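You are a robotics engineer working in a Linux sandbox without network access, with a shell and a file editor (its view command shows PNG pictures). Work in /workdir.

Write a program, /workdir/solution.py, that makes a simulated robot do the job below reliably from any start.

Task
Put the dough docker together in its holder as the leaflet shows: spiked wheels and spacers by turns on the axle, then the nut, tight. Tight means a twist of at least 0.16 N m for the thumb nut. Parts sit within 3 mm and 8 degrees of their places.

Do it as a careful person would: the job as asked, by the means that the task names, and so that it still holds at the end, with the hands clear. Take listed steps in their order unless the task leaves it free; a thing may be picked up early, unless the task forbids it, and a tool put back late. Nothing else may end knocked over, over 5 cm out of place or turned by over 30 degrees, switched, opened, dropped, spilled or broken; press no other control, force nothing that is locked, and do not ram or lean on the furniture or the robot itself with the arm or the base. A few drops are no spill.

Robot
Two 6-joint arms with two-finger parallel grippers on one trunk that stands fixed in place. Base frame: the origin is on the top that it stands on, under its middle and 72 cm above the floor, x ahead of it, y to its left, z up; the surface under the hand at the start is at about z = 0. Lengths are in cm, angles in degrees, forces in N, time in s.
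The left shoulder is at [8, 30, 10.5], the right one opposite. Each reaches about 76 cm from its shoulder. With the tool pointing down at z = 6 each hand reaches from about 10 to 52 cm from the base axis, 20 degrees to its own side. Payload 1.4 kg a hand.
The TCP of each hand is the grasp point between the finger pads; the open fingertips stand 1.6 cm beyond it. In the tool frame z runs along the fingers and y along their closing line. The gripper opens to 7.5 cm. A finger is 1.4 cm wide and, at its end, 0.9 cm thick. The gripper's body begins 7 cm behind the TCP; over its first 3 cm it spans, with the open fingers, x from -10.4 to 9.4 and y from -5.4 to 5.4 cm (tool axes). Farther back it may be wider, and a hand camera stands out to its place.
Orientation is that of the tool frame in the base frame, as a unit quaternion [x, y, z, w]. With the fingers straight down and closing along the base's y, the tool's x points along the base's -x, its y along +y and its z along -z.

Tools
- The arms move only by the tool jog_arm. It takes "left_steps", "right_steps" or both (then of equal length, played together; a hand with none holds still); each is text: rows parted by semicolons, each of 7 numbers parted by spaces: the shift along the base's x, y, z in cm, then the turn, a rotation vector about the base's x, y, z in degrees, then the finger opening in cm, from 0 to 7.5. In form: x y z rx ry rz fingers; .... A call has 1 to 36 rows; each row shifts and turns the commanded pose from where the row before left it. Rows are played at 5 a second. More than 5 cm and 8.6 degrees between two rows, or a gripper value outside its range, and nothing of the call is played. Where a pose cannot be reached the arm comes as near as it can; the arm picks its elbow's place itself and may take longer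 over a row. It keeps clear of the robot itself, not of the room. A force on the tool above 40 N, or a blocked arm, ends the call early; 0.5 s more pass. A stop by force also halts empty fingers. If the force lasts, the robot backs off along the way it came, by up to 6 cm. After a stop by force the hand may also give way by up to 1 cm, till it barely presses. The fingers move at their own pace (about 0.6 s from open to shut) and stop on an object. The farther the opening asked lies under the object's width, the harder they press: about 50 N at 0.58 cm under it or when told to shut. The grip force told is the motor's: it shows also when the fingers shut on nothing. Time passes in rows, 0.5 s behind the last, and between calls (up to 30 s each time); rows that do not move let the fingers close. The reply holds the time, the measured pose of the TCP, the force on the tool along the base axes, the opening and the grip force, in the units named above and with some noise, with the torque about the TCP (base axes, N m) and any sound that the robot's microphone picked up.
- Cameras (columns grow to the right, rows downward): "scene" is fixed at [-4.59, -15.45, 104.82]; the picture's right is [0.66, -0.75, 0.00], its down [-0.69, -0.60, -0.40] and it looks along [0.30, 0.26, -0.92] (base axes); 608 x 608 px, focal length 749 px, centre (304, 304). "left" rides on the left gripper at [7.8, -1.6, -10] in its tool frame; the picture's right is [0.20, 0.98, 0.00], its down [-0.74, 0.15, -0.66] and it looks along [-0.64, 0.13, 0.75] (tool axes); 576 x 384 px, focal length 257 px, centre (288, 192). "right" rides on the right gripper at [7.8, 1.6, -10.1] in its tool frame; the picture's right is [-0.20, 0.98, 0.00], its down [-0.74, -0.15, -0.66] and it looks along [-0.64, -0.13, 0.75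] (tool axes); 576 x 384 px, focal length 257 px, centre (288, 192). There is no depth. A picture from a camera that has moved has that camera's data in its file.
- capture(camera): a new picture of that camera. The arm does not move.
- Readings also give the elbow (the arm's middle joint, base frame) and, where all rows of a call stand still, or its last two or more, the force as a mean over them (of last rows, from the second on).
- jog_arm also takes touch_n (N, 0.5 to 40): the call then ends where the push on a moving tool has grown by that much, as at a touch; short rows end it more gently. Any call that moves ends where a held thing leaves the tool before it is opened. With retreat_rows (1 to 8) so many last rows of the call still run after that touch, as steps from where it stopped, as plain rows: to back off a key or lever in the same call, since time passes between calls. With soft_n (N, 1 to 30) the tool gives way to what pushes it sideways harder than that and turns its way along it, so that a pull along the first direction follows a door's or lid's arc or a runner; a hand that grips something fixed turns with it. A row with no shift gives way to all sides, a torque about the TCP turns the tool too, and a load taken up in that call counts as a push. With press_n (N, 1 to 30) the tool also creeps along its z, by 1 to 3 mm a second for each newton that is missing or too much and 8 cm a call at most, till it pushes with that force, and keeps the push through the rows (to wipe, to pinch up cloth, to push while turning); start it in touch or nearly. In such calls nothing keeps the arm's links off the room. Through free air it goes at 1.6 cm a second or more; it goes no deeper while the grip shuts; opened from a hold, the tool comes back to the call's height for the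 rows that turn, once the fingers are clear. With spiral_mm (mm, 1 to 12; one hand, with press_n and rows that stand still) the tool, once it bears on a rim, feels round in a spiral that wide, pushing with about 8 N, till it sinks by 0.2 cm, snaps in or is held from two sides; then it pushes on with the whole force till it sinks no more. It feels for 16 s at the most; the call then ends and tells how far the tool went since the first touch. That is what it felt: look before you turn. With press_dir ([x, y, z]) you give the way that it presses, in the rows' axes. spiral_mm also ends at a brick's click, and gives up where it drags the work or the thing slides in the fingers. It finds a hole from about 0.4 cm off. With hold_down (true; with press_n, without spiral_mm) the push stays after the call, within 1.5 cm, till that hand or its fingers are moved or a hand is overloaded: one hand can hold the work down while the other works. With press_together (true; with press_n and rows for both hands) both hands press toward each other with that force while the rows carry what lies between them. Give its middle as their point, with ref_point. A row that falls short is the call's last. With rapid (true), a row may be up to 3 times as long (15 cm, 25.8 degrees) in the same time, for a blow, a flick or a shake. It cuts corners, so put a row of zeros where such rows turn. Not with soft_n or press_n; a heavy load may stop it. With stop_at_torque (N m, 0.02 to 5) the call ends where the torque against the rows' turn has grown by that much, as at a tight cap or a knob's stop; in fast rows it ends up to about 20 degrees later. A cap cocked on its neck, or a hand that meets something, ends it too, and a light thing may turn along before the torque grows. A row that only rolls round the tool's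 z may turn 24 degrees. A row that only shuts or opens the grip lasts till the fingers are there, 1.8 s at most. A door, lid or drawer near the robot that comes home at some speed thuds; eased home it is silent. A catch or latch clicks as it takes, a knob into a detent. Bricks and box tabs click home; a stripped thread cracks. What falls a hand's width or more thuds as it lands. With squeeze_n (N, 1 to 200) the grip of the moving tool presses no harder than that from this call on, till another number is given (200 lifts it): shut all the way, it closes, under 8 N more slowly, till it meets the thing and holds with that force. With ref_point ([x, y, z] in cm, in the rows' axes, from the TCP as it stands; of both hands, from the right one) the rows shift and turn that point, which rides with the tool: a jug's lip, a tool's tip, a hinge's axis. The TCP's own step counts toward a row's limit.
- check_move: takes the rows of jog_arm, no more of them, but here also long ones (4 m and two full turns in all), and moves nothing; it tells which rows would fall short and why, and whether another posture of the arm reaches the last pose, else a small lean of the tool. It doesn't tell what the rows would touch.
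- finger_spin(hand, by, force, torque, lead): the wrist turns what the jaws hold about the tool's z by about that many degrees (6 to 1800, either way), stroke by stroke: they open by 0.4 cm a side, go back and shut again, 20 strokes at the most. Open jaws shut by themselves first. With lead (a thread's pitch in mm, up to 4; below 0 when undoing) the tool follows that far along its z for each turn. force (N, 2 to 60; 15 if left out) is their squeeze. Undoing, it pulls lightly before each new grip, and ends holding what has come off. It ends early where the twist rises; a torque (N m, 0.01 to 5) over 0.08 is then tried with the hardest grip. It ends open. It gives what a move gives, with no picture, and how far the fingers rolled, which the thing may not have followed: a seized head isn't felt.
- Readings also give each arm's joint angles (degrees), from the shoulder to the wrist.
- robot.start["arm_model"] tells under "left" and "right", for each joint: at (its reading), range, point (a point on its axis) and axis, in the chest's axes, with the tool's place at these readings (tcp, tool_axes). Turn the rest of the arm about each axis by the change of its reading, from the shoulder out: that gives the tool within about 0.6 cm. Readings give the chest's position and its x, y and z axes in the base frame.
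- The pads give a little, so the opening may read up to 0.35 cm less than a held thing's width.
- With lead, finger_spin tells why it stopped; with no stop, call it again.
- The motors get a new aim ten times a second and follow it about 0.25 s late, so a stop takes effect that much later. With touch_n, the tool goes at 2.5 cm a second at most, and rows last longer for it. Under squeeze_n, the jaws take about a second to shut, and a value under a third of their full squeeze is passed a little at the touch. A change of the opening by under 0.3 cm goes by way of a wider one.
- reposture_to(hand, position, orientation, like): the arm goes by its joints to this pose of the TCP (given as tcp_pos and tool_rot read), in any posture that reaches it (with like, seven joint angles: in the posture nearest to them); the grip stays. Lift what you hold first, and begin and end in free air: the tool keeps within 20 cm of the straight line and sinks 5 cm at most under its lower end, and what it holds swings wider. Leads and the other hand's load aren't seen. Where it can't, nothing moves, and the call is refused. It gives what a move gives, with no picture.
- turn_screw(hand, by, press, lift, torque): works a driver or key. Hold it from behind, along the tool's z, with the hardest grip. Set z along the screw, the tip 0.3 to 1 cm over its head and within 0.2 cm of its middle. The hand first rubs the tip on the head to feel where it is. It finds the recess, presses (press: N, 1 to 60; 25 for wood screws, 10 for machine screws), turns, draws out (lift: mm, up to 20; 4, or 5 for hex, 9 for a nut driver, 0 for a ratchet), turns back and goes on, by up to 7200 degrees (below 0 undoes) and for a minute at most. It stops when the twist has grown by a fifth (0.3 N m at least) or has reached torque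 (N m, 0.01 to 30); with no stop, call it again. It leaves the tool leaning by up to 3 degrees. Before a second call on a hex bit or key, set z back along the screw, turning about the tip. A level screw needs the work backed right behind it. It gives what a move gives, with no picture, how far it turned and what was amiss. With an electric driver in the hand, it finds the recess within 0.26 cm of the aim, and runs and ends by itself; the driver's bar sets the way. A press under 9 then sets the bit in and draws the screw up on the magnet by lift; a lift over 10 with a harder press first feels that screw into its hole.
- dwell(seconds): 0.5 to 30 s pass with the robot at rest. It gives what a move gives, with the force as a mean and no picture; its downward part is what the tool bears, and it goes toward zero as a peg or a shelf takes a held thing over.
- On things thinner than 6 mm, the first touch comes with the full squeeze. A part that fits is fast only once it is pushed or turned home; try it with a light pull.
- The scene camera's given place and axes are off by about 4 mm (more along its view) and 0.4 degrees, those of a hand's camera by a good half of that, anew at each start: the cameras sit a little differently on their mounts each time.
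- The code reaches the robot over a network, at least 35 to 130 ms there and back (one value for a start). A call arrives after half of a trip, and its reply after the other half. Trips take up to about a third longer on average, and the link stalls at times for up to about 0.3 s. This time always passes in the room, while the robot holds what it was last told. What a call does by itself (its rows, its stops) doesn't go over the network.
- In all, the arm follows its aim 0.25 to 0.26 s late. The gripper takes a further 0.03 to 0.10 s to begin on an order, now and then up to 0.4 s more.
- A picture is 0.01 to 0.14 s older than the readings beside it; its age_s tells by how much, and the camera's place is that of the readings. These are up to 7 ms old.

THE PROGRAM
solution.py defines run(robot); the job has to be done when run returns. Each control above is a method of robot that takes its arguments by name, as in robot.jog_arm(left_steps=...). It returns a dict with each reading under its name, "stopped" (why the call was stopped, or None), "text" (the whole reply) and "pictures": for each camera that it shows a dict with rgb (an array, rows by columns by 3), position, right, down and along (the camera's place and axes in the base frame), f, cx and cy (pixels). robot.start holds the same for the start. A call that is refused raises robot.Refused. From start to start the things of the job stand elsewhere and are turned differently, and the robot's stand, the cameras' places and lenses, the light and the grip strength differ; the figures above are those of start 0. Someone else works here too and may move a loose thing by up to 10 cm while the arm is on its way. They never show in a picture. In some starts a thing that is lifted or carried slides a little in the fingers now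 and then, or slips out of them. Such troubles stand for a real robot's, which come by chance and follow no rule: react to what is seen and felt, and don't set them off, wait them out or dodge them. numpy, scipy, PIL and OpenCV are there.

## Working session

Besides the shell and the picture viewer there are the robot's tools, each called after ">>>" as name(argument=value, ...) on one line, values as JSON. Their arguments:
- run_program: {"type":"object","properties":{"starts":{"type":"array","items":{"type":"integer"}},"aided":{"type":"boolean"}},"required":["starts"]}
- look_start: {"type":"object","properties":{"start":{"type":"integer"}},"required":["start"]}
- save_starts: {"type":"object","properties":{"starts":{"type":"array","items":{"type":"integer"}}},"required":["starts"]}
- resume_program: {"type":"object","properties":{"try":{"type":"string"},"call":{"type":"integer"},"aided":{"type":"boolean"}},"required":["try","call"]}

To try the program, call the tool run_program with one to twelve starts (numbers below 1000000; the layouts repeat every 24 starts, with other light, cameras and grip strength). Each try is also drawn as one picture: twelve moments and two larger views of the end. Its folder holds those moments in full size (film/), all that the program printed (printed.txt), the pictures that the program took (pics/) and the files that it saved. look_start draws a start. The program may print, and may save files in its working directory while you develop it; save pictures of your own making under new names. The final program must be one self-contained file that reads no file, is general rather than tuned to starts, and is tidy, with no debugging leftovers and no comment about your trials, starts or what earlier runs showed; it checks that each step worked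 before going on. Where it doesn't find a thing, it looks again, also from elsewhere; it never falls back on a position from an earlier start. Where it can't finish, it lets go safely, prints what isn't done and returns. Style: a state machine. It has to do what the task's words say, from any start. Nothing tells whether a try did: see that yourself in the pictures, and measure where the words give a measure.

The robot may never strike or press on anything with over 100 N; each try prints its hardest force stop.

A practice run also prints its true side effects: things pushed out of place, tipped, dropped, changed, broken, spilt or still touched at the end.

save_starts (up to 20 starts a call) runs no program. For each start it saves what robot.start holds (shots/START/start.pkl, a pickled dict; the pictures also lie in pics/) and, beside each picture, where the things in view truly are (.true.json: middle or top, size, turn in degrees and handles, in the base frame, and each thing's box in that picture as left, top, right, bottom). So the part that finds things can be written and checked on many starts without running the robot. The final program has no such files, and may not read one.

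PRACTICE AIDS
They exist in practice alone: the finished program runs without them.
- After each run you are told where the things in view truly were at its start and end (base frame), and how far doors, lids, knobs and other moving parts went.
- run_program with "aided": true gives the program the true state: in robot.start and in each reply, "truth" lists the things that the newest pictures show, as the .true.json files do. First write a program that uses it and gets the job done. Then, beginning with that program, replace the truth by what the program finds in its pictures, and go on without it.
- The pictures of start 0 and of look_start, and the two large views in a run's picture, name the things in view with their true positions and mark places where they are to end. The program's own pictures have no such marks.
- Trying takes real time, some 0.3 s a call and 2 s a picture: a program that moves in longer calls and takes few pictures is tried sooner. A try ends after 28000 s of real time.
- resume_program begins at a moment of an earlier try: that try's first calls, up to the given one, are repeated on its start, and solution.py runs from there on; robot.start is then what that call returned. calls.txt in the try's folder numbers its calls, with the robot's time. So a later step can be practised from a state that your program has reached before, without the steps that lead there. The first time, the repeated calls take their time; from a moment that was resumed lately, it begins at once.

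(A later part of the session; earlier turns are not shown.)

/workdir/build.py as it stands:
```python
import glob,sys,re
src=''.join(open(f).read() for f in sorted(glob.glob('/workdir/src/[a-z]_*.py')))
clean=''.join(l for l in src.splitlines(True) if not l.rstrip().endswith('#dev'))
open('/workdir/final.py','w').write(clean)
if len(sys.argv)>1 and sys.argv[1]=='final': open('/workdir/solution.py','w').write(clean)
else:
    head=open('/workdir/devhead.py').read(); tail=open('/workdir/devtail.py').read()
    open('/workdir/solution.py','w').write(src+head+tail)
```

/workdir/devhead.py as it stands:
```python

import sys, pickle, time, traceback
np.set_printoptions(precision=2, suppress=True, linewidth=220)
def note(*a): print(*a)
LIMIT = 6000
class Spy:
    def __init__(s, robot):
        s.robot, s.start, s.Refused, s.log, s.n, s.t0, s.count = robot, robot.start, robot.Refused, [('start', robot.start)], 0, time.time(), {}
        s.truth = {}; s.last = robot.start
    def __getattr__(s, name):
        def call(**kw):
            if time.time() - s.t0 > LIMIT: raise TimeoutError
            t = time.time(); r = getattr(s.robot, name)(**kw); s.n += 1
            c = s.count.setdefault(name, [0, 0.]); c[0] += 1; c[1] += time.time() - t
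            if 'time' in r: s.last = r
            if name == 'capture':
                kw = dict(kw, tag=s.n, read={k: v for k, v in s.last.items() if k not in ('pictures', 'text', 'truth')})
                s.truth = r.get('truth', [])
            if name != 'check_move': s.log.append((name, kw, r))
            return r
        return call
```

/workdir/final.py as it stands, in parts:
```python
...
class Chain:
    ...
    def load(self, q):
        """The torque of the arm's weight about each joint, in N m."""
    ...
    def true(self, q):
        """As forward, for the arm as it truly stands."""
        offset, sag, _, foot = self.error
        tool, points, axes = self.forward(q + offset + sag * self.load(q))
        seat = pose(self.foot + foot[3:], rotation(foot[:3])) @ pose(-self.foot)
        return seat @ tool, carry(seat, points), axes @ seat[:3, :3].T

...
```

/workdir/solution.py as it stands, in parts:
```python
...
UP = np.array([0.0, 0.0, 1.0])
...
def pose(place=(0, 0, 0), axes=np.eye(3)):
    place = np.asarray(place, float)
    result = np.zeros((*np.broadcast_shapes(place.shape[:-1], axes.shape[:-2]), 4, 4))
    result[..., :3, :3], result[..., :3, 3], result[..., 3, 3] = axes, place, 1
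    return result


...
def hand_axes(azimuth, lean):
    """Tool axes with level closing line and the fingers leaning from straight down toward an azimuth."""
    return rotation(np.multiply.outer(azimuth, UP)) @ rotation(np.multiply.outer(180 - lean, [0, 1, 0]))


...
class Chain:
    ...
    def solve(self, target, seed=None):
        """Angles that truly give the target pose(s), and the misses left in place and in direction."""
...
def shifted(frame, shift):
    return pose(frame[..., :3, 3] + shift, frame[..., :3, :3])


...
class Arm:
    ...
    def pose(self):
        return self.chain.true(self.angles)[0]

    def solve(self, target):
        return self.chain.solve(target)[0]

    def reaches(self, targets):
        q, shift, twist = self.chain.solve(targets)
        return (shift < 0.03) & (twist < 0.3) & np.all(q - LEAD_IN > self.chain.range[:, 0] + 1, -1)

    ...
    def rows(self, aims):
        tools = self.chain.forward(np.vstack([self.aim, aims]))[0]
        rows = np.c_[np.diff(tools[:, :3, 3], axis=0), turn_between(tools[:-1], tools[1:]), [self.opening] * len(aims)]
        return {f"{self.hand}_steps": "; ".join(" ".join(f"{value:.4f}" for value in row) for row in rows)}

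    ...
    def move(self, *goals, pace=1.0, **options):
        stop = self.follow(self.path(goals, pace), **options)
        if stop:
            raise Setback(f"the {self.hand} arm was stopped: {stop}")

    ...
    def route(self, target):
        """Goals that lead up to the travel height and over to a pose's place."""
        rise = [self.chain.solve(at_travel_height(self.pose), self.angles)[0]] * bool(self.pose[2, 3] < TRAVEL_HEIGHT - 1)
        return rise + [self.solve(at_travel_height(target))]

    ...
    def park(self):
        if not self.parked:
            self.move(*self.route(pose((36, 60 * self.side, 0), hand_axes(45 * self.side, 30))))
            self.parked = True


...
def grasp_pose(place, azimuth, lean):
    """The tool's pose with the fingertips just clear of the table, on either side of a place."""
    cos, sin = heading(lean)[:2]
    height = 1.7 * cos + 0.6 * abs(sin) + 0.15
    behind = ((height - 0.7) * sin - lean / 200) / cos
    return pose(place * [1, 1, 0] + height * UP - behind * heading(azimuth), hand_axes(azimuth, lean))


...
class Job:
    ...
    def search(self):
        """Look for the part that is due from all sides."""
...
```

>>> run_program(starts=[16], aided=true)

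```text
start 16: the program ran to its end; ended at 18 s after 49 calls; force stops 0; side effects: none; picture: runs/026_start16/film.png
truly, at the start (base frame, cm): spiked wheel middle [15.0, 8.5, 0.7], turned -147.0 degrees; spacer middle [12.5, -6.0, 0.6], turned 151.0 degrees; spiked wheel middle [3.0, 15.0, 0.7], turned -135.0 degrees; spacer middle [14.9, -20.5, 0.6], turned -54.0 degrees; spiked wheel middle [27.0, 9.6, 0.7], turned -170.0 degrees; spacer middle [34.2, -12.7, 0.6], turned -99.0 degrees; spiked wheel middle [22.8, 18.1, 0.7], turned -100.0 degrees; spacer middle [26.3, -13.3, 0.6], turned 48.0 degrees; spiked wheel middle [38.2, 14.6, 0.7], turned 30.0 degrees; thumb nut middle [29.1, -6.2, 0.9], turned -158.0 degrees; roof panel middle [38.0, -25.0, 4.9], turned -90.0 degrees; roof panel middle [42.5, -25.0, 4.9], turned -90.0 degrees; window gable middle [33.5, -25.0, 5.7], turned -90.0 degrees; door gable middle [29.0, -25.0, 5.7], turned -90.0 degrees; large panel holder middle [31.3, -25.0, 1.0], turned -90.0 degrees; gingerbread wall middle [24.5, -25.0, 3.3], turned -90.0 degrees
truly, at the end (base frame, cm): spiked wheel middle [15.0, 8.5, 0.7], turned -147.0 degrees; spacer middle [12.5, -6.0, 0.6], turned 151.0 degrees; spiked wheel middle [3.0, 15.0, 0.7], turned -135.0 degrees; spacer middle [14.9, -20.5, 0.6], turned -54.0 degrees; spiked wheel middle [27.0, 9.6, 0.7], turned -170.0 degrees; spacer middle [34.2, -12.7, 0.6], turned -99.0 degrees; spiked wheel middle [22.8, 18.1, 0.7], turned -100.0 degrees; spacer middle [26.3, -13.3, 0.6], turned 48.0 degrees; spiked wheel middle [38.2, 14.6, 0.7], turned 30.0 degrees; thumb nut middle [29.1, -6.2, 0.9], turned -158.0 degrees; gingerbread man middle [36.7, -71.0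, 3.7], turned -90.0 degrees; forked tree half middle [41.9, -71.0, 4.3], turned -90.0 degrees; docker frame middle [31.7, 2.0, 8.3], turned 0.0 degrees; gingerbread fence middle [31.5, -71.0, 2.5], turned -90.0 degrees; iced cake board middle [28.0, -50.0, 0.9], turned -90.0 degrees; gingerbread chimney middle [24.0, -70.5, 2.0], turned -90.0 degrees
, 6 ', "row 5: the arm would meet the robot's body") [ 8. 21. 45.  9. 15. 40.]
   0 [0 0 1 1 1 1] ('5, 6 ', "row 5: the arm would meet the robot's body") [ 6. 24. 45.  7. 17. 40.]
   30 [0 0 0 1 1 1] ('5, 6 ', "row 5: the arm would meet the robot's body") [ 9. 25. 45. 12. 20. 40.]
[6.8, 14.6, 0] 25
   -180 [0 0 0 1 1 1] ('5, 6 ', "row 5: the arm would meet the robot's body") [ 5. 23. 46.  4. 16. 41.]
   -150 [0 0 1 1 1 1] ('5, 6 ', "row 5: the arm would meet the robot's body") [ 7. 22. 45.  8. 16. 40.]
   -120 [0 1 1 1 1 1] ('5, 6 ', "row 5: the arm would meet the robot's body") [ 8. 21. 46.  9. 15. 40.]
   -90 [1 1 1 1 1 1] ('4, 5, 6 ', "row 4: the arm would meet the robot's body") [ 7. 21. 46.  7. 15. 41.]
   -60 [0 1 1 1 1 1] every row is in reach [ 5. 20. 46.  5. 14. 40.]
   -30 [0 0 1 1 1 1] ('5, 6 ', "row 5: the arm would meet the robot's body") [ 6. 22. 45.  5. 16. 40.]
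   0 [0 0 0 1 1 1] ('5, 6 ', "row 5: the arm would meet the robot's body") [ 5. 25. 45.  4. 18. 40.]
[8.9, 3.8, 0] 10
   -180 [0 0 1 1 1 1] ('5, 6 ', "row 5: the arm would meet the robot's body") [ 7.  9. 46.  7.  3. 39.]
   -150 [0 1 1 1 1 1] ('6 ', "row 6: the arm would meet the robot's body") [ 7.  7. 46.  8.  2. 40.]
   -120 [0 1 1 1 1 1] ('4, 5, 6 ', "row 4: the arm would meet the robot's body") [ 8.  6. 46.  8.  0. 40.]
   -90 [0 1 1 1 1 1] ('5, 6 ', "row 5: the arm would meet the robot's body") [ 9.  5. 46.  9. -1. 40.]
   -60 [0 1 1 1 1 1] ('5, 6 ', "row 5: the arm would meet the robot's body") [ 9.  5. 46. 10. -0. 40.]
   -30 [0 1 1 1 1 1] ('6 ', "row 6: the arm would meet the robot's body") [10.  7. 46. 11.  1. 40.]
   0 [0 0 1 1 1 1] ('4, 5, 6 ', "row 4: the arm would meet the robot's body") [10.  8. 46. 11.  3. 40.]
   30 [0 0 1 1 1 1] ('6 ', "row 6: the arm would meet the robot's body") [10. 10. 45. 11.  5. 39.]
[8.9, 3.8, 0] 25
   -180 [0 0 1 1 1 1] every row is in reach [10. 10. 46. 11.  4. 39.]
   -150 [0 1 1 1 1 1] every row is in reach [11.  8. 46. 12.  3. 40.]
   -120 [1 1 1 1 1 1] ('6 ', "row 6: the arm would meet the robot's body") [10.  9. 46. 11.  3. 40.]
   -90 [1 1 1 1 1 1] ('6 ', "row 6: the arm would meet the robot's body") [ 9. 10. 46.  9.  4. 41.]
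   -60 [1 1 1 1 1 1] ('5, 6 ', "row 5: the arm would meet the robot's body") [ 7. 10. 46.  7.  3. 40.]
   -30 [1 1 1 1 1 1] ('6 ', "row 6: the arm would meet the robot's body") [ 6.  7. 46.  6.  2. 40.]
   0 [0 0 1 1 1 1] ('2, 3, 4, 5, 6 ', "row 2: the arm would meet the robot's body") [ 6.  9. 46.  6.  3. 39.]
```

```bash
cd /workdir && cut -c1-110 runs/026_start16/printed.txt | head -36
```

```text
[-41.02  17.79  62.99  70.59  85.21  -1.1 ] [-45.    19.05  63.49  67.42  90.2    0.2 ]
[3.2, 15.1, 0] 10
   -180 [0 0 1 1 1 1] ('5, 6 ', "row 5: the arm would meet the robot's body") [ 4. 24. 45.  3. 17. 40.]
   -150 [0 0 1 1 1 1] every row is in reach [ 3. 21. 46.  1. 15. 40.]
   -120 [0 1 1 1 1 1] ('5, 6 ', "row 5: the arm would meet the robot's body") [ 4. 20. 46.  2. 14. 40.]
   -90 [0 1 1 1 1 1] ('6 ', "row 6: the arm would meet the robot's body") [ 4. 19. 46.  3. 13. 40.]
   -60 [0 0 1 1 1 1] ('6 ', "row 6: the arm would meet the robot's body") [ 5. 20. 46.  4. 14. 40.]
   -30 [0 0 1 1 1 1] ('5, 6 ', "row 5: the arm would meet the robot's body") [ 6. 22. 45.  6. 16. 40.]
   0 [0 0 0 1 1 1] ('5, 6 ', "row 5: the arm would meet the robot's body") [ 5. 26. 45.  4. 19. 40.]
   150 [0 0 0 1 1 1] ('5, 6 ', "row 5: the arm would meet the robot's body") [ 3. 25. 45. -1. 20. 40.]
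[3.2, 15.1, 0] 25
   -180 [0 0 0 1 1 1] ('5, 6 ', "row 5: the arm would meet the robot's body") [ 6. 24. 45.  6. 18. 40.]
   -150 [0 1 1 1 1 1] ('6 ', "row 6: the arm would meet the robot's body") [ 6. 22. 45.  5. 16. 40.]
   -120 [1 1 1 1 1 1] ('4, 5, 6 ', "row 4: the arm would meet the robot's body") [ 5. 21. 46.  5. 14. 40.]
   -90 [1 1 1 1 1 1] ('5, 6 ', "row 5: the arm would meet the robot's body") [ 4. 22. 46.  2. 15. 41.]
   -60 [0 1 1 1 1 1] ('6 ', "row 6: the arm would meet the robot's body") [ 3. 22. 45.  1. 16. 40.]
   -30 [0 0 1 1 1 1] ('5, 6 ', "row 5: the arm would meet the robot's body") [ 4. 23. 45.  3. 17. 40.]
   0 [0 0 0 1 1 1] ('5, 6 ', "row 5: the arm would meet the robot's body") [ 6. 24. 46.  6. 17. 41.]
[6.8, 14.6, 0] 10
   -180 [0 0 1 1 1 1] ('5, 6 ', "row 5: the arm would meet the robot's body") [ 6. 24. 45.  7. 18. 40.]
   -150 [0 0 1 1 1 1] ('5, 6 ', "row 5: the arm would meet the robot's body") [ 5. 21. 45.  5. 15. 40.]
   -120 [0 1 1 1 1 1] ('6 ', "row 6: the arm would meet the robot's body") [ 6. 20. 46.  6. 13. 40.]
   -90 [0 1 1 1 1 1] ('5, 6 ', "row 5: the arm would meet the robot's body") [ 7. 19. 46.  7. 13. 40.]
   -60 [0 1 1 1 1 1] every row is in reach [ 7. 19. 46.  8. 13. 40.]
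   -30 [0 0 1 1 1 1] ('5, 6 ', "row 5: the arm would meet the robot's body") [ 8. 21. 45.  9. 15. 40.]
   0 [0 0 1 1 1 1] ('5, 6 ', "row 5: the arm would meet the robot's body") [ 6. 24. 45.  7. 17. 40.]
   30 [0 0 0 1 1 1] ('5, 6 ', "row 5: the arm would meet the robot's body") [ 9. 25. 45. 12. 20. 40.]
[6.8, 14.6, 0] 25
   -180 [0 0 0 1 1 1] ('5, 6 ', "row 5: the arm would meet the robot's body") [ 5. 23. 46.  4. 16. 41.]
   -150 [0 0 1 1 1 1] ('5, 6 ', "row 5: the arm would meet the robot's body") [ 7. 22. 45.  8. 16. 40.]
   -120 [0 1 1 1 1 1] ('5, 6 ', "row 5: the arm would meet the robot's body") [ 8. 21. 46.  9. 15. 40.]
   -90 [1 1 1 1 1 1] ('4, 5, 6 ', "row 4: the arm would meet the robot's body") [ 7. 21. 46.  7. 15. 41.]
   -60 [0 1 1 1 1 1] every row is in reach [ 5. 20. 46.  5. 14. 40.]
   -30 [0 0 1 1 1 1] ('5, 6 ', "row 5: the arm would meet the robot's body") [ 6. 22. 45.  5. 16. 40.]
   0 [0 0 0 1 1 1] ('5, 6 ', "row 5: the arm would meet the robot's body") [ 5. 25. 45.  4. 18. 40.]
[8.9, 3.8, 0] 10
```

```bash
cd /workdir && python build.py && cat > exp_body.py <<'EOF'

def run(robot):
    import re
    job = Job(robot); L, R = job.arms
    R.park(); L.park()
    L.move(*L.route(pose((22, 15, 0), hand_axes(-40, 22))))
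    xs, ys = np.arange(-4, 19, 2.), np.arange(-2, 19, 2.5)
    for az, lean, op in ((-90, 15, 0.5), (-150, 25, 0.5), (-90, 15, 7.2)):
      for z in (0, 3, 6):
        print('az', az, 'lean', lean, 'open', op, 'z', z)
        for y3 in ys.reshape(-1, 3):
            P = np.array([(x, y, 0) for k, y in enumerate(y3) for x in (xs[::-1] if k % 2 == 0 else xs)])
            T = shifted(grasp_pose(P, az, lean), z * UP); ok = L.reaches(T); q = L.chain.solve(T)[0]; L.opening = op
            try: t = robot.check_move(**L.rows(q))['text']
            except robot.Refused as e: t = str(e); print(t)
            m = re.search(r'fall short: row ([\d, ]+)\(', t)
            bad = [int(v) - 1 for v in m.group(1).split(',')] if m else []
            for y in y3:
                print('%5.1f ' % y + ''.join((' ' if not ok[i] else '#' if i in bad else '.') + ' ' for x in xs for i in np.flatnonzero((P[:, 0] == x) & (P[:, 1] == y))))
EOF
cat exp_body.py >> solution.py; grep -n "right 45.0 30" -A1 runs/024_start16/out.txt | cut -c1-250
```

```text
1004:plan [ 3.34 15.08  0.7 ] right 45.0 30 True merit 0.55 spare 0.04 seen 1
1005-== GRASP 8
```

>>> run_program(starts=[16])

```text
start 16: the program ran to its end; ended at 15 s after 30 calls; force stops 0; side effects: none; picture: runs/027_start16/film.png
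truly, at the start (base frame, cm): spiked wheel middle [15.0, 8.5, 0.7], turned -147.0 degrees; spacer middle [12.5, -6.0, 0.6], turned 151.0 degrees; spiked wheel middle [3.0, 15.0, 0.7], turned -135.0 degrees; spacer middle [14.9, -20.5, 0.6], turned -54.0 degrees; spiked wheel middle [27.0, 9.6, 0.7], turned -170.0 degrees; spacer middle [34.2, -12.7, 0.6], turned -99.0 degrees; spiked wheel middle [22.8, 18.1, 0.7], turned -100.0 degrees; spacer middle [26.3, -13.3, 0.6], turned 48.0 degrees; spiked wheel middle [38.2, 14.6, 0.7], turned 30.0 degrees; thumb nut middle [29.1, -6.2, 0.9], turned -158.0 degrees; roof panel middle [38.0, -25.0, 4.9], turned -90.0 degrees; roof panel middle [42.5, -25.0, 4.9], turned -90.0 degrees; window gable middle [33.5, -25.0, 5.7], turned -90.0 degrees; door gable middle [29.0, -25.0, 5.7], turned -90.0 degrees; large panel holder middle [31.3, -25.0, 1.0], turned -90.0 degrees; gingerbread wall middle [24.5, -25.0, 3.3], turned -90.0 degrees
truly, at the end (base frame, cm): spiked wheel middle [15.0, 8.5, 0.7], turned -147.0 degrees; spacer middle [12.5, -6.0, 0.6], turned 151.0 degrees; spiked wheel middle [3.0, 15.0, 0.7], turned -135.0 degrees; spacer middle [14.9, -20.5, 0.6], turned -54.0 degrees; spiked wheel middle [27.0, 9.6, 0.7], turned -170.0 degrees; spacer middle [34.2, -12.7, 0.6], turned -99.0 degrees; spiked wheel middle [22.8, 18.1, 0.7], turned -100.0 degrees; spacer middle [26.3, -13.3, 0.6], turned 48.0 degrees; spiked wheel middle [38.2, 14.6, 0.7], turned 30.0 degrees; thumb nut middle [29.1, -6.2, 0.9], turned -158.0 degrees; gingerbread man middle [36.7, -71.0, 3.7], turned -90.0 degrees; forked tree half middle [41.9, -71.0, 4.3], turned -90.0 degrees; docker frame middle [31.7, 2.0, 8.3], turned 0.0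 degrees; gingerbread fence middle [31.5, -71.0, 2.5], turned -90.0 degrees; iced cake board middle [28.0, -50.0, 0.9], turned -90.0 degrees; gingerbread chimney middle [24.0, -70.5, 2.0], turned -90.0 degrees
 # # . . 
 18.0 # # # # # # # # # # . . 
az -90 lean 15 open 0.5 z 3
 -2.0 # # # # # # # . . . . . 
  0.5 # # # # # # # # . . . . 
  3.0 # # # # # # # . . . . . 
  5.5 # # # # # # # . . . . . 
  8.0 # # # # # # # . . . . . 
 10.5 # # # . . . . . . . . . 
 13.0 # # # # # # # # # . . . 
 15.5 # # # # # # # # # # . . 
 18.0 # # # # # # # # # # . . 
az -90 lean 15 open 0.5 z 6
 -2.0 # # # # # # # . . . . . 
  0.5 # # # # # # # . . . . . 
  3.0 # # # # # # . . . . . . 
  5.5 # # # # # # . . . . . . 
  8.0 # # # # # # . . . . . . 
 10.5 # # . . . . . . . . . . 
 13.0 # # # # # # # . . . . . 
 15.5 # # # # # # # # # . . . 
 18.0 # # # # # # # # # . . . 
az -150 lean 25 open 0.5 z 0
 -2.0 # # # # # # # # . . . . 
  0.5 # # # # # # # . . . . . 
  3.0 # # # # # . . . . . . . 
  5.5 # # # # # . . . . . . . 
  8.0 # # # # # . . . . . . . 
 10.5 # # # # . . . . . . . . 
 13.0 # # # # # # # . . . . . 
 15.5 # # # # # # # # # . . . 
 18.0 # # # # # # # # # # .   
az -150 lean 25 open 0.5 z 3
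 -2.0 # # # # # # # . . . . . 
  0.5 # # # # # # . . . . . . 
  3.0 # # # # . . . . . . . . 
  5.5 # # # # # . . . . . . . 
  8.0 # # # # . . . . . . . . 
 10.5 # # # . . . . . . . . . 
 13.0 . . . . . . . . . . . . 
 15.5 # # . . # # # # # # # # 
 18.0 # # # # # # # # # # #   
az -150 lean 25 open 0.5 z 6
 -2.0 # # # # # # . . . . . . 
  0.5 # # # # # # . . . . . . 
  3.0 # # # # . . . . . . . . 
  5.5 # # # # . . . . . . . . 
  8.0 # # # # . . . . . . . . 
 10.5 # # # . . . . . . . . . 
 13.0 . . . . . . . . . . . . 
 15.5 . . . . . . . . . . . . 
 18.0 # # # # # # # # . . .   
az -90 lean 15 open 7.2 z 0
 -2.0 # # # # # # # # . . . . 
  0.5 # # # # # # # # . . . . 
  3.0 # # # # # # # # . . . . 
  5.5 # # # # # # # # . . . . 
  8.0 # # # # # # # . . . . . 
 10.5 # # # # # # # . . . . . 
 13.0 # # # # # # # # # . . . 
 15.5 # # # # # # # # # # . . 
 18.0 # # # # # # # # # # . . 
az -90 lean 15 open 7.2 z 3
 -2.0 # # # # # # # . . . . . 
  0.5 # # # # # # # # . . . . 
  3.0 # # # # # # # . . . . . 
  5.5 # # # # # # # . . . . . 
  8.0 # # # # # # # . . . . . 
 10.5 # # # . . . . . . . . . 
 13.0 # # # # # # # # # . . . 
 15.5 # # # # # # # # # # . . 
 18.0 # # # # # # # # # # . . 
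az -90 lean 15 open 7.2 z 6
 -2.0 # # # # # # # . . . . . 
  0.5 # # # # # # # . . . . . 
  3.0 # # # # # # . . . . . . 
  5.5 # # # # # # . . . . . . 
  8.0 # # # # # # . . . . . . 
 10.5 # # . . . . . . . . . . 
 13.0 # # # # # # # . . . . . 
 15.5 # # # # # # # # # . . . 
 18.0 # # # # # # # # # . . .
```

```bash
cd /workdir && cat > t10.py <<'EOF'
import json,glob,numpy as np
for s in range(24):
    T={}
    for f in glob.glob(f'shots/{s}/pics/*.true.json'):
        d=json.load(open(f)); d=d if isinstance(d,list) else d.get('things',d)
        for t in d:
            if t['name'] in('spiked wheel','spacer','thumb nut'): T[tuple(t['centre'])]=t['name']
    print(s,len(T),[(n[:8],c[:2]) for c,n in T.items() if min(np.hypot(c[0],c[1])-0,np.hypot(c[0]-6,abs(c[1])-30)-5)<14.5])
EOF
python t10.py
```

```text
0 10 [('spiked w', (6.8, 14.6)), ('spiked w', (18.6, 17.7)), ('spacer', (11.9, -4.0))]
1 10 [('spiked w', (8.6, 8.4))]
2 10 [('spiked w', (12.2, 4.5)), ('spiked w', (13.0, 17.5))]
3 10 [('spiked w', (9.6, 9.6)), ('spiked w', (22.9, 26.5))]
4 10 [('spiked w', (15.2, 19.9)), ('spacer', (11.7, -7.3))]
5 10 [('spacer', (8.9, 3.8)), ('spiked w', (16.2, 22.1)), ('spacer', (12.0, -12.5))]
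6 10 [('spiked w', (13.3, 12.1)), ('spiked w', (17.4, 21.0)), ('spacer', (7.8, -7.2))]
7 8 [('spiked w', (21.7, 21.3))]
8 10 [('spiked w', (16.6, 21.2))]
9 10 [('spiked w', (21.8, 21.0)), ('spiked w', (22.0, 35.8))]
10 10 [('spacer', (10.6, 0.2))]
11 10 [('spacer', (14.0, -2.9)), ('spiked w', (17.1, 16.0))]
12 10 [('spiked w', (11.8, 18.4))]
13 10 [('spiked w', (19.6, 21.7))]
14 10 [('spiked w', (7.4, 14.4)), ('spacer', (16.7, -17.2))]
15 10 [('spiked w', (15.1, 14.4)), ('spacer', (7.6, -4.4))]
16 10 [('spacer', (12.5, -6.0)), ('spiked w', (3.0, 15.0)), ('spacer', (14.9, -20.5))]
17 10 [('spiked w', (6.6, 14.4)), ('spacer', (16.3, -17.5))]
18 10 [('spiked w', (12.7, 6.7)), ('spiked w', (15.6, 22.4))]
19 10 [('spacer', (15.1, -13.7))]
20 9 [('spiked w', (1.9, 16.1))]
21 10 [('spiked w', (18.9, 17.8))]
22 10 [('spiked w', (17.3, 15.2))]
23 10 [('spiked w', (12.6, 20.5))]
```

```bash
cd /workdir && python build.py && cat > exp_body.py <<'EOF'

def run(robot):
    import re
    job = Job(robot); L, R = job.arms
    R.park(); L.park()
    az = np.arange(-180, 180, 15.)
    for A in (L, R):
      A.move(*A.route(pose((22, 15 * A.side, 0), hand_axes(-40 * A.side, 22))))
      for x, y, op in ((6.8, 14.6, 7.2), (3, 15, 7.2), (1.9, 16.1, 7.2), (7.6, -4.4, 3.4), (14.9, -20.5, 3.4)):
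        print(A.hand, x, y)
        for lean in (0, 20, 30, 40, 55):
            G = grasp_pose(np.array([x, y, 0]), az, lean); ok = A.reaches(G) & A.reaches(shifted(G, 4 * UP)); line = ''
            for g, o in zip(G, ok):
                if not o: line += '  '; continue
                A.opening = op
                q = A.chain.solve(shifted(g, np.array([20, 12, 7, 4, 2, 0.])[:, None] * UP))[0]
                try: t = robot.check_move(**A.rows(q))['text']
                except robot.Refused as e: t = str(e); line += ' R'; continue
                m = re.search(r'fall short: row ([\d, ]+)\(.*?short by ([\d.]+)', t)
                line += ' .' if not m else m.group(1)[0] + ('b' if 'body' in t else 'a' if 'other arm' in t else '?')
            print('%3d |%s|' % (lean, line))
      A.park()
EOF
cat exp_body.py >> solution.py
```

```text
(no output)
```

>>> run_program(starts=[16], aided=true)

```text
start 16: the program ran to its end; ended at 84 s after 607 calls; force stops 0; side effects: none; picture: runs/028_start16/film.png
truly, at the start (base frame, cm): spiked wheel middle [15.0, 8.5, 0.7], turned -147.0 degrees; spacer middle [12.5, -6.0, 0.6], turned 151.0 degrees; spiked wheel middle [3.0, 15.0, 0.7], turned -135.0 degrees; spacer middle [14.9, -20.5, 0.6], turned -54.0 degrees; spiked wheel middle [27.0, 9.6, 0.7], turned -170.0 degrees; spacer middle [34.2, -12.7, 0.6], turned -99.0 degrees; spiked wheel middle [22.8, 18.1, 0.7], turned -100.0 degrees; spacer middle [26.3, -13.3, 0.6], turned 48.0 degrees; spiked wheel middle [38.2, 14.6, 0.7], turned 30.0 degrees; thumb nut middle [29.1, -6.2, 0.9], turned -158.0 degrees; roof panel middle [38.0, -25.0, 4.9], turned -90.0 degrees; roof panel middle [42.5, -25.0, 4.9], turned -90.0 degrees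; window gable middle [33.5, -25.0, 5.7], turned -90.0 degrees; door gable middle [29.0, -25.0, 5.7], turned -90.0 degrees; large panel holder middle [31.3, -25.0, 1.0], turned -90.0 degrees; gingerbread wall middle [24.5, -25.0, 3.3], turned -90.0 degrees
truly, at the end (base frame, cm): spiked wheel middle [15.0, 8.5, 0.7], turned -147.0 degrees; spacer middle [12.5, -6.0, 0.6], turned 151.0 degrees; spiked wheel middle [3.0, 15.0, 0.7], turned -135.0 degrees; spacer middle [14.9, -20.5, 0.6], turned -54.0 degrees; spiked wheel middle [27.0, 9.6, 0.7], turned -170.0 degrees; spacer middle [34.2, -12.7, 0.6], turned -99.0 degrees; spiked wheel middle [22.8, 18.1, 0.7], turned -100.0 degrees; spacer middle [26.3, -13.3, 0.6], turned 48.0 degrees; spiked wheel middle [38.2, 14.6, 0.7], turned 30.0 degrees; thumb nut middle [29.1, -6.2, 0.9], turned -158.0 degrees; gingerbread man middle [36.7, -71.0, 3.7], turned -90.0 degrees; forked tree half middle [41.9, -71.0, 4.3], turned -90.0 degrees; gingerbread fence middle [31.5, -71.0, 2.5], turned -90.0 degrees; iced cake board middle [28.0, -50.0, 0.9], turned -90.0 degrees; gingerbread chimney middle [24.0, -70.5, 2.0], turned -90.0 degrees; small figure holder middle [36.7, -74.9, 1.0], turned -90.0 degrees
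              4b|
 30 |4b5b6b4b3b3b3b6b5b4b4b4b                      4b|
 40 |4b5b5b3b2b2b3b5b4b4b4b                          |
 55 |    5b2b2b    4b4b4b                            |
left 1.9 16.1
  0 |4b . .5b4b5b . .4b4b4b4b4b4b              4b4b4b|
 20 |4b5b .3b3b3b4b5b4b4b4b4b4b                  4b4b|
 30 |4b5b6b3b3b3b4b5b4b4b4b4b                      4b|
 40 |4b4b5b3b2b2b3b4b4b4b4b                          |
 55 |    3b2b2b  2b3b3b                              |
left 7.6 -4.4
  0 |2b2b3b4b4b4b4b . .4b3b . . .4b                3b|
 20 |5b3b4b4b4b4b4b5b .3b1b1b .5b                  6b|
 30 |6b5b4b4b4b4b4b4b5b4b1b1b1b4b                    |
 40 | .6b4b4b4b4b3b3b4b4b1b1b1b                      |
 55 |  6b4b4b4b3b3b3b3b2b1b1b                        |
left 14.9 -20.5
  0 |                                                |
 20 |      6b5b5b5a4a4b5b6b .                        |
 30 |     . .5b5b5b5b4b5b5b5a                        |
 40 |     . . .5b5b5b4b5b5b5a                        |
 55 |     . . . .5b5b4b4b5b4a                        |
right 6.8 14.6
  0 |4b4b                5b4b4b4b4b4b4b      5b5b5b4b|
 20 |4b4b                  4b4b4b4b5b5b6b . .6b5b5b4b|
 30 |4b                      4b4b4b5b5b4b . . .5b5b4b|
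 40 |4b                      4b4b4b5b2b3b6b . . .5b4b|
 55 |                          1b1b1b1b2b4b . . .6b4b|
right 3 15
  0 |4b6b .                4b4b4b4b5b          4b4b4b|
 20 |4b5b                    4b5b1b1b .6b5b5b5b4b4b4b|
 30 |4b                      1b1b1b1b1b2b3b6b5b4b4b4b|
 40 |4b                        1b1b1b1b1b3b6b5b4b4b4b|
 55 |                          1b1b1b1b1b2b4b .4b4b4b|
right 1.9 16.1
  0 |4b . .                4b4b4b4b                4b|
 20 |4b                      4b1b1b1b .6b5b5b4b4b4b4b|
 30 |4b                        1b1b1b1b .3b5b4b4b4b4b|
 40 |4b                        1b1b1b1b1b2b4b4b4b4b4b|
 55 |                          1b1b1b1b1b2b3b4b4b4b4b|
right 7.6 -4.4
  0 |2b2b3b              5b3b4b .4b4b4b4b3b3b2b2b3b3b|
 20 |5b3b                  2b2b5b4b4b4b4b4b4b4b6b .6b|
 30 |6b                    2b5b4b4b4b4b4b4b5b6b . . .|
 40 |                        2b2b3b3b4b4b4b6b . . . .|
 55 |                          2b2b3b4b4b4b4b . . .  |
right 14.9 -20.5
  0 |              3b3b4b4b . . .6b4b4b4b5b5b4b4b4b3b|
 20 |                4b4b4b4b5b .4b3b3b3b4b4b4b4b4b  |
 30 |                  5b3b4b4b5b4b3b3b3b4b3b3b4b    |
 40 |                      3b3b4b3b2b2b3b4b3b3b      |
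 55 |                          3b2b  2b2b            |
```

```bash
cd /workdir && cat runs/028_start16/printed.txt
```

```text
left 6.8 14.6
  0 |4b4b4b . .5b5b . . .5b4b4b4b4b              4b4b|
 20 |4b4b4b5b5b3b3b4b .6b4b4b4b4b                    |
 30 |4b4b4b5b4b3b3b3b6b5b4b4b4b                      |
 40 |  4b4b5b3b2b2b3b6b5b4b4b                        |
 55 |      4b2b2b    4b4b4b                          |
left 3 15
  0 |4b5b .6b5b5b . . .4b4b4b4b4b              4b4b4b|
 20 |4b5b6b5b3b3b4b6b5b4b4b4b4b                    4b|
 30 |4b5b6b4b3b3b3b6b5b4b4b4b                      4b|
 40 |4b5b5b3b2b2b3b5b4b4b4b                          |
 55 |    5b2b2b    4b4b4b                            |
left 1.9 16.1
  0 |4b . .5b4b5b . .4b4b4b4b4b4b              4b4b4b|
 20 |4b5b .3b3b3b4b5b4b4b4b4b4b                  4b4b|
 30 |4b5b6b3b3b3b4b5b4b4b4b4b                      4b|
 40 |4b4b5b3b2b2b3b4b4b4b4b                          |
 55 |    3b2b2b  2b3b3b                              |
left 7.6 -4.4
  0 |2b2b3b4b4b4b4b . .4b3b . . .4b                3b|
 20 |5b3b4b4b4b4b4b5b .3b1b1b .5b                  6b|
 30 |6b5b4b4b4b4b4b4b5b4b1b1b1b4b                    |
 40 | .6b4b4b4b4b3b3b4b4b1b1b1b                      |
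 55 |  6b4b4b4b3b3b3b3b2b1b1b                        |
left 14.9 -20.5
  0 |                                                |
 20 |      6b5b5b5a4a4b5b6b .                        |
 30 |     . .5b5b5b5b4b5b5b5a                        |
 40 |     . . .5b5b5b4b5b5b5a                        |
 55 |     . . . .5b5b4b4b5b4a                        |
right 6.8 14.6
  0 |4b4b                5b4b4b4b4b4b4b      5b5b5b4b|
 20 |4b4b                  4b4b4b4b5b5b6b . .6b5b5b4b|
 30 |4b                      4b4b4b5b5b4b . . .5b5b4b|
 40 |4b                      4b4b4b5b2b3b6b . . .5b4b|
 55 |                          1b1b1b1b2b4b . . .6b4b|
right 3 15
  0 |4b6b .                4b4b4b4b5b          4b4b4b|
 20 |4b5b                    4b5b1b1b .6b5b5b5b4b4b4b|
 30 |4b                      1b1b1b1b1b2b3b6b5b4b4b4b|
 40 |4b                        1b1b1b1b1b3b6b5b4b4b4b|
 55 |                          1b1b1b1b1b2b4b .4b4b4b|
right 1.9 16.1
  0 |4b . .                4b4b4b4b                4b|
 20 |4b                      4b1b1b1b .6b5b5b4b4b4b4b|
 30 |4b                        1b1b1b1b .3b5b4b4b4b4b|
 40 |4b                        1b1b1b1b1b2b4b4b4b4b4b|
 55 |                          1b1b1b1b1b2b3b4b4b4b4b|
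right 7.6 -4.4
  0 |2b2b3b              5b3b4b .4b4b4b4b3b3b2b2b3b3b|
 20 |5b3b                  2b2b5b4b4b4b4b4b4b4b6b .6b|
 30 |6b                    2b5b4b4b4b4b4b4b5b6b . . .|
 40 |                        2b2b3b3b4b4b4b6b . . . .|
 55 |                          2b2b3b4b4b4b4b . . .  |
right 14.9 -20.5
  0 |              3b3b4b4b . . .6b4b4b4b5b5b4b4b4b3b|
 20 |                4b4b4b4b5b .4b3b3b3b4b4b4b4b4b  |
 30 |                  5b3b4b4b5b4b3b3b3b4b3b3b4b    |
 40 |                      3b3b4b3b2b2b3b4b3b3b      |
 55 |                          3b2b  2b2b            |
```

```bash
cd /workdir && g() { grep -B$3 -A$4 "$2" runs/024_start$1/out.txt | sed 's/  */ /g; s/\[ /[/g' | cut -c1-190; echo "=========="; }; g 23 "not where" 4 6; g 18 "not where" 4 6; g 5 "not where" 4 6; g 16 "close to" 9 6; sed -n 137,197p runs/024_start16/out.txt | sed 's/  */ /g; s/\[ /[/g' | cut -c1-170; g 3 "not seen" 12 22
```

```text
 [146 left [] ]
 located 0.79 False [-8.06 -6.52]
 [148 left [] ]
 located 0.11 False [-9.14 0. ]
grasp: the wheel is not where it was
== RECOVER 4
 [151 left [] ]
== LOOK_ROUND 4
 [153 scene [] ]
 marks [('wheel', 8, array([12.3 , 20.64])), ('wheel', 10, array([24.92, 26.68])), ('spacer', 25, array([19.65, -7.01])), ('spacer', 34, array([29.09, -4.68])), ('nut', 19, array([38.58, -3.
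== CHOOSE 4
==========
 [62 left [] ]
 located 0.87 True [0.07 0.1 ]
 [64 left [] ]
 located 0.08 False [3.76 -2.94]
grasp: the wheel is not where it was
== RECOVER 0
 [67 left [] ]
== LOOK_ROUND 0
 [69 scene [] ]
 marks [('wheel', 8, array([12.41, 6.79])), ('wheel', 8, array([15.41, 22.44])), ('wheel', 8, array([32.11, 31.8 ])), ('wheel', 13, array([46.52, 25.63])), ('spacer', 14, array([21.32, 1.82]
== CHOOSE 0
==========
 [303 left [] ]
 located 0.89 True [-0.68 -0.5 ]
 [305 left [] ]
 located 0.10 False [-6.52 -2.76]
grasp: the wheel is not where it was
== RECOVER 8
 [308 left [] ]
== LOOK_ROUND 8
 [310 scene [] ]
 marks [('nut', 40, array([38.61, -10.46])), ('wheel', 0, array([40.83, -68.57])), ('wheel', 0, array([39.62, -19.4 ])), ('wheel', 0, array([23.79, 26.43]))]
== CHOOSE 8
==========
plan [27.22 9.71 0.71] left -95.0 30 True merit 1.77 spare 0.67 seen 1
== GRASP 0
 [62 left [] ]
 located 0.88 True [-0.09 0.09]
 [64 left [] ]
 located 0.86 True [-1.59 0.06]
 settle [0.1 -0.15 0.06] [0.2 -0.16 -0.39] [0.39 0.46 0.19 -0.42 0.81 0.31]
 settle [-0.02 -0.08 -0.13] [0.05 -0.04 -0.09] [0.5 0.49 0.49 -0.84 0.81 0.5 ]
 down [-0.09 0.08 -0.09] [0.09 0.27 0.02] [1.8, -0.6, 2.0]
grasp: the fingers close to 4.56 cm on the wheel
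== RECOVER 0
 [70 left [] ]
== LOOK_ROUND 0
 [72 scene [] ]
 marks [('wheel', 5, array([3.22, 15.11])), ('wheel', 10, array([15.21, 8.58])), ('wheel', 10, array([22.95, 18.21])), ('wheel', 12, array([38.33, 14.69])), ('spacer', 8, array([12.65, -5.85
== CHOOSE 0
==========
== GRASP 3
 [137 right [] ]
 located 0.93 True [-0.16 -0.35]
 [139 right [] ]
 located 0.92 True [0.26 0.31]
 settle [-0.19 0.16 0.07] [0.07 0.03 0.61] [0.42 0.63 0.57 -0.65 0.87 0.5 ]
 settle [-0.04 0.14 -0.07] [-0.05 -0.21 0.28] [0.62 0.77 0.64 -0.98 1.08 0.66]
 settle [-0.11 0.04 0.05] [-0.07 0.22 0.05] [0.62 0.74 0.46 -0.55 0.9 0.73]
 down [0.05 -0.1 0.04] [0.16 -0.06 0.01] [1.8, 1.0, 2.3]
 held [-0. -0. 0.39] yaw 10.0 [0.1 -0.14 0.19]
== SET_DOWN 3
 [148 right [] ]
== CHOOSE 3
plan [34.36 -12.63 0.63] right -10.0 25 True merit 0.11 spare 0.35 seen 1
== GRASP 3
 [151 right [] ]
 located 0.92 True [-0.07 -0.12]
 [153 right [] ]
 located 0.15 False [0.46 8.54]
grasp: the spacer is not where it was
== RECOVER 3
 [156 right [] ]
== LOOK_ROUND 3
 [158 scene [] ]
 marks [('wheel', 8, array([3.26, 15.07])), ('wheel', 18, array([23.01, 18.2 ])), ('wheel', 23, array([38.4 , 14.69])), ('spacer', 14, array([15.11, -20.39])), ('nut', 25
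== CHOOSE 3
plan [29.23 -9.97 0.6 ] right -40.0 20 True merit -0.54 spare -0.02 seen 1
== GRASP 3
 [161 right [] ]
 located 0.91 True [-0.03 0.48]
 [163 right [] ]
 located 0.90 True [0.29 -0.49]
 settle [0.04 0.09 -0.02] [0.3 -0.23 -0.11] [0.49 0.38 0.89 -0.95 0.66 0.86]
 down [-0.11 0.02 -0.26] [0.14 0.58 0.25] [1.1, -0.3, 4.4]
 down [-0.23 0.16 -0.12] [0.43 1.08 0.39] [1.7, -1.4, 2.9]
 [167 right [] ]
 bore fit 0.82 [0.94 -1. ] 1.77
 held [-0.07 0.07 0.55] yaw 10.0 [-0.16 0.2 0.19]
== THREAD 3
 entry 65.0
 [170 right [([23.0, 1.9, 18.1], 2)] [0. 0.13 3.27] ]
 tip fit 0.92 [-0.3 -0.12]
 bore fit 0.86 [-3.42 -1. ] 1.77
 miss [-0.13 -0.05 -2.07]
 settle [-0.13 -0.05 0.43] [0.51 -0.65 0.24] [0.56 -1.19 1.09 -1.01 0.92 0.55]
 settle [-0.03 -0.01 0.1 ] [0.24 -0.14 -0.12] [0.58 -1.12 1.1 -1.06 0.89 0.81]
 sunk 0.10 [0.07 -0.09 0.1 ] [2.3, 3.1, 5.0] [0.36 -0.02 1.23 -0.8 0.69 0.61]
 [174 right [([22.8, 1.8, 18.4], 0)] [-0.01 0. 3.5 ] ]
 tip fit 0.92 [0. 0.12]
 bore fit 0.84 [0.18 -0.06] 1.75
 miss [0.02 -0.01 -2.38]
 settle [0.02 -0.01 0.12] [0.06 -0.19 0.01] [0.61 -1.07 0.86 -0.9 1. 0.74]
 sunk 0.14 [-0.02 -0.1 0.14] [2.4, 1.9, 4.1] [0.6 -0.09 1.05 -0.58 1.04 0.67]
 [177 right [([22.9, 1.8, 18.5], 1)] [0.1 0.04 3.51] ]
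 tip fit 0.92 [0. 0.3]
 bore fit 0.73 [0.12 -0.82] 1.74
thread: the spacer is not well between the fingers
== RECOVER 3
== SET_DOWN 3
 [182 right [] ]
== CHOOSE 3
 nut 14.03 seen 14.03 fit 0.72 [([28.0, 7.0, 14.9], -125.0, 0)]
 torque 0.06 None 3.08 [-2.2, 1.2, 0.4]
 [373 left [([28.0, 7.1, 14.9], 0)] ]
 nut 13.99 seen 13.95 fit 0.74 [([28.0, 7.1, 14.9], 107.0, 0)]
 torque 0.04 None 3.17 [-2.7, 2.2, 0.2]
 [377 left [([28.0, 7.0, 14.8], 0)] ]
 nut 13.93 seen 13.88 fit 0.76 [([28.0, 7.0, 14.8], -23.0, 0)]
STOP left ['stopped in row 14 (left hand): the torque grew by the amount asked; the commanded pose is now the measured one']
 torque -0.05 stopped in row 14 3.04 [0.4, -0.1, 1.5]
== TIGHTEN 9
 [381 left [([28.0, 7.0, 14.8], 0)] ]
 nut 13.85 seen 13.89 fit 0.49 [([28.0, 7.0, 14.8], -97.0, 0)]
tighten: the nut is not seen on the axle
== RECOVER 9
== VERIFY 9
 [384 left [([28.0, 7.0, 14.8], 0)] ]
 share 1.00
== SCREW 9
 strokes 18.28892390343246 -111.71107609656754
 [388 left [([28.0, 7.0, 14.8], 0)] ]
 nut 13.90 seen 13.87 fit 0.82 [([28.0, 7.0, 14.8], -97.0, 0)]
STOP left ['stopped in row 4 (left hand): the torque grew by the amount asked; the commanded pose is now the measured one']
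 torque -0.14 stopped in row 4 ( 3.07 [-1.8, 2.6, -0.7]
== TIGHTEN 9
 [392 left [([28.0, 6.9, 14.8], 0)] ]
 nut 13.85 seen 13.86 fit 0.57 [([28.0, 6.9, 14.8], -93.0, 0)]
 twist 0.19 - 0.07 3.1 [-2.8, 1.4, 0.0]
 twist 0.25 - 0.07 3.11 [-1.5, 0.7, -0.3]
 twist 0.15 - 0.07 3.04 [-3.4, 1.2, 0.2]
 twist 0.28 - 0.07 3.04 [-3.3, 1.6, -0.1]
 twist 0.34 - 0.07 3.04 [-4.5, 1.7, 0.6]
 twist 0.38 - 0.07 3.04 [-5.7, 2.9, 0.4]
== FINISH 9
done: all parts are on the axle and the nut is tight
seated 9 tight True setbacks 2 real 2208 cpu 147 sim 880.1 {'jog_arm': (259, 1815), 'capture': (103, 149), 'check_move': (42, 74)}
==========
```

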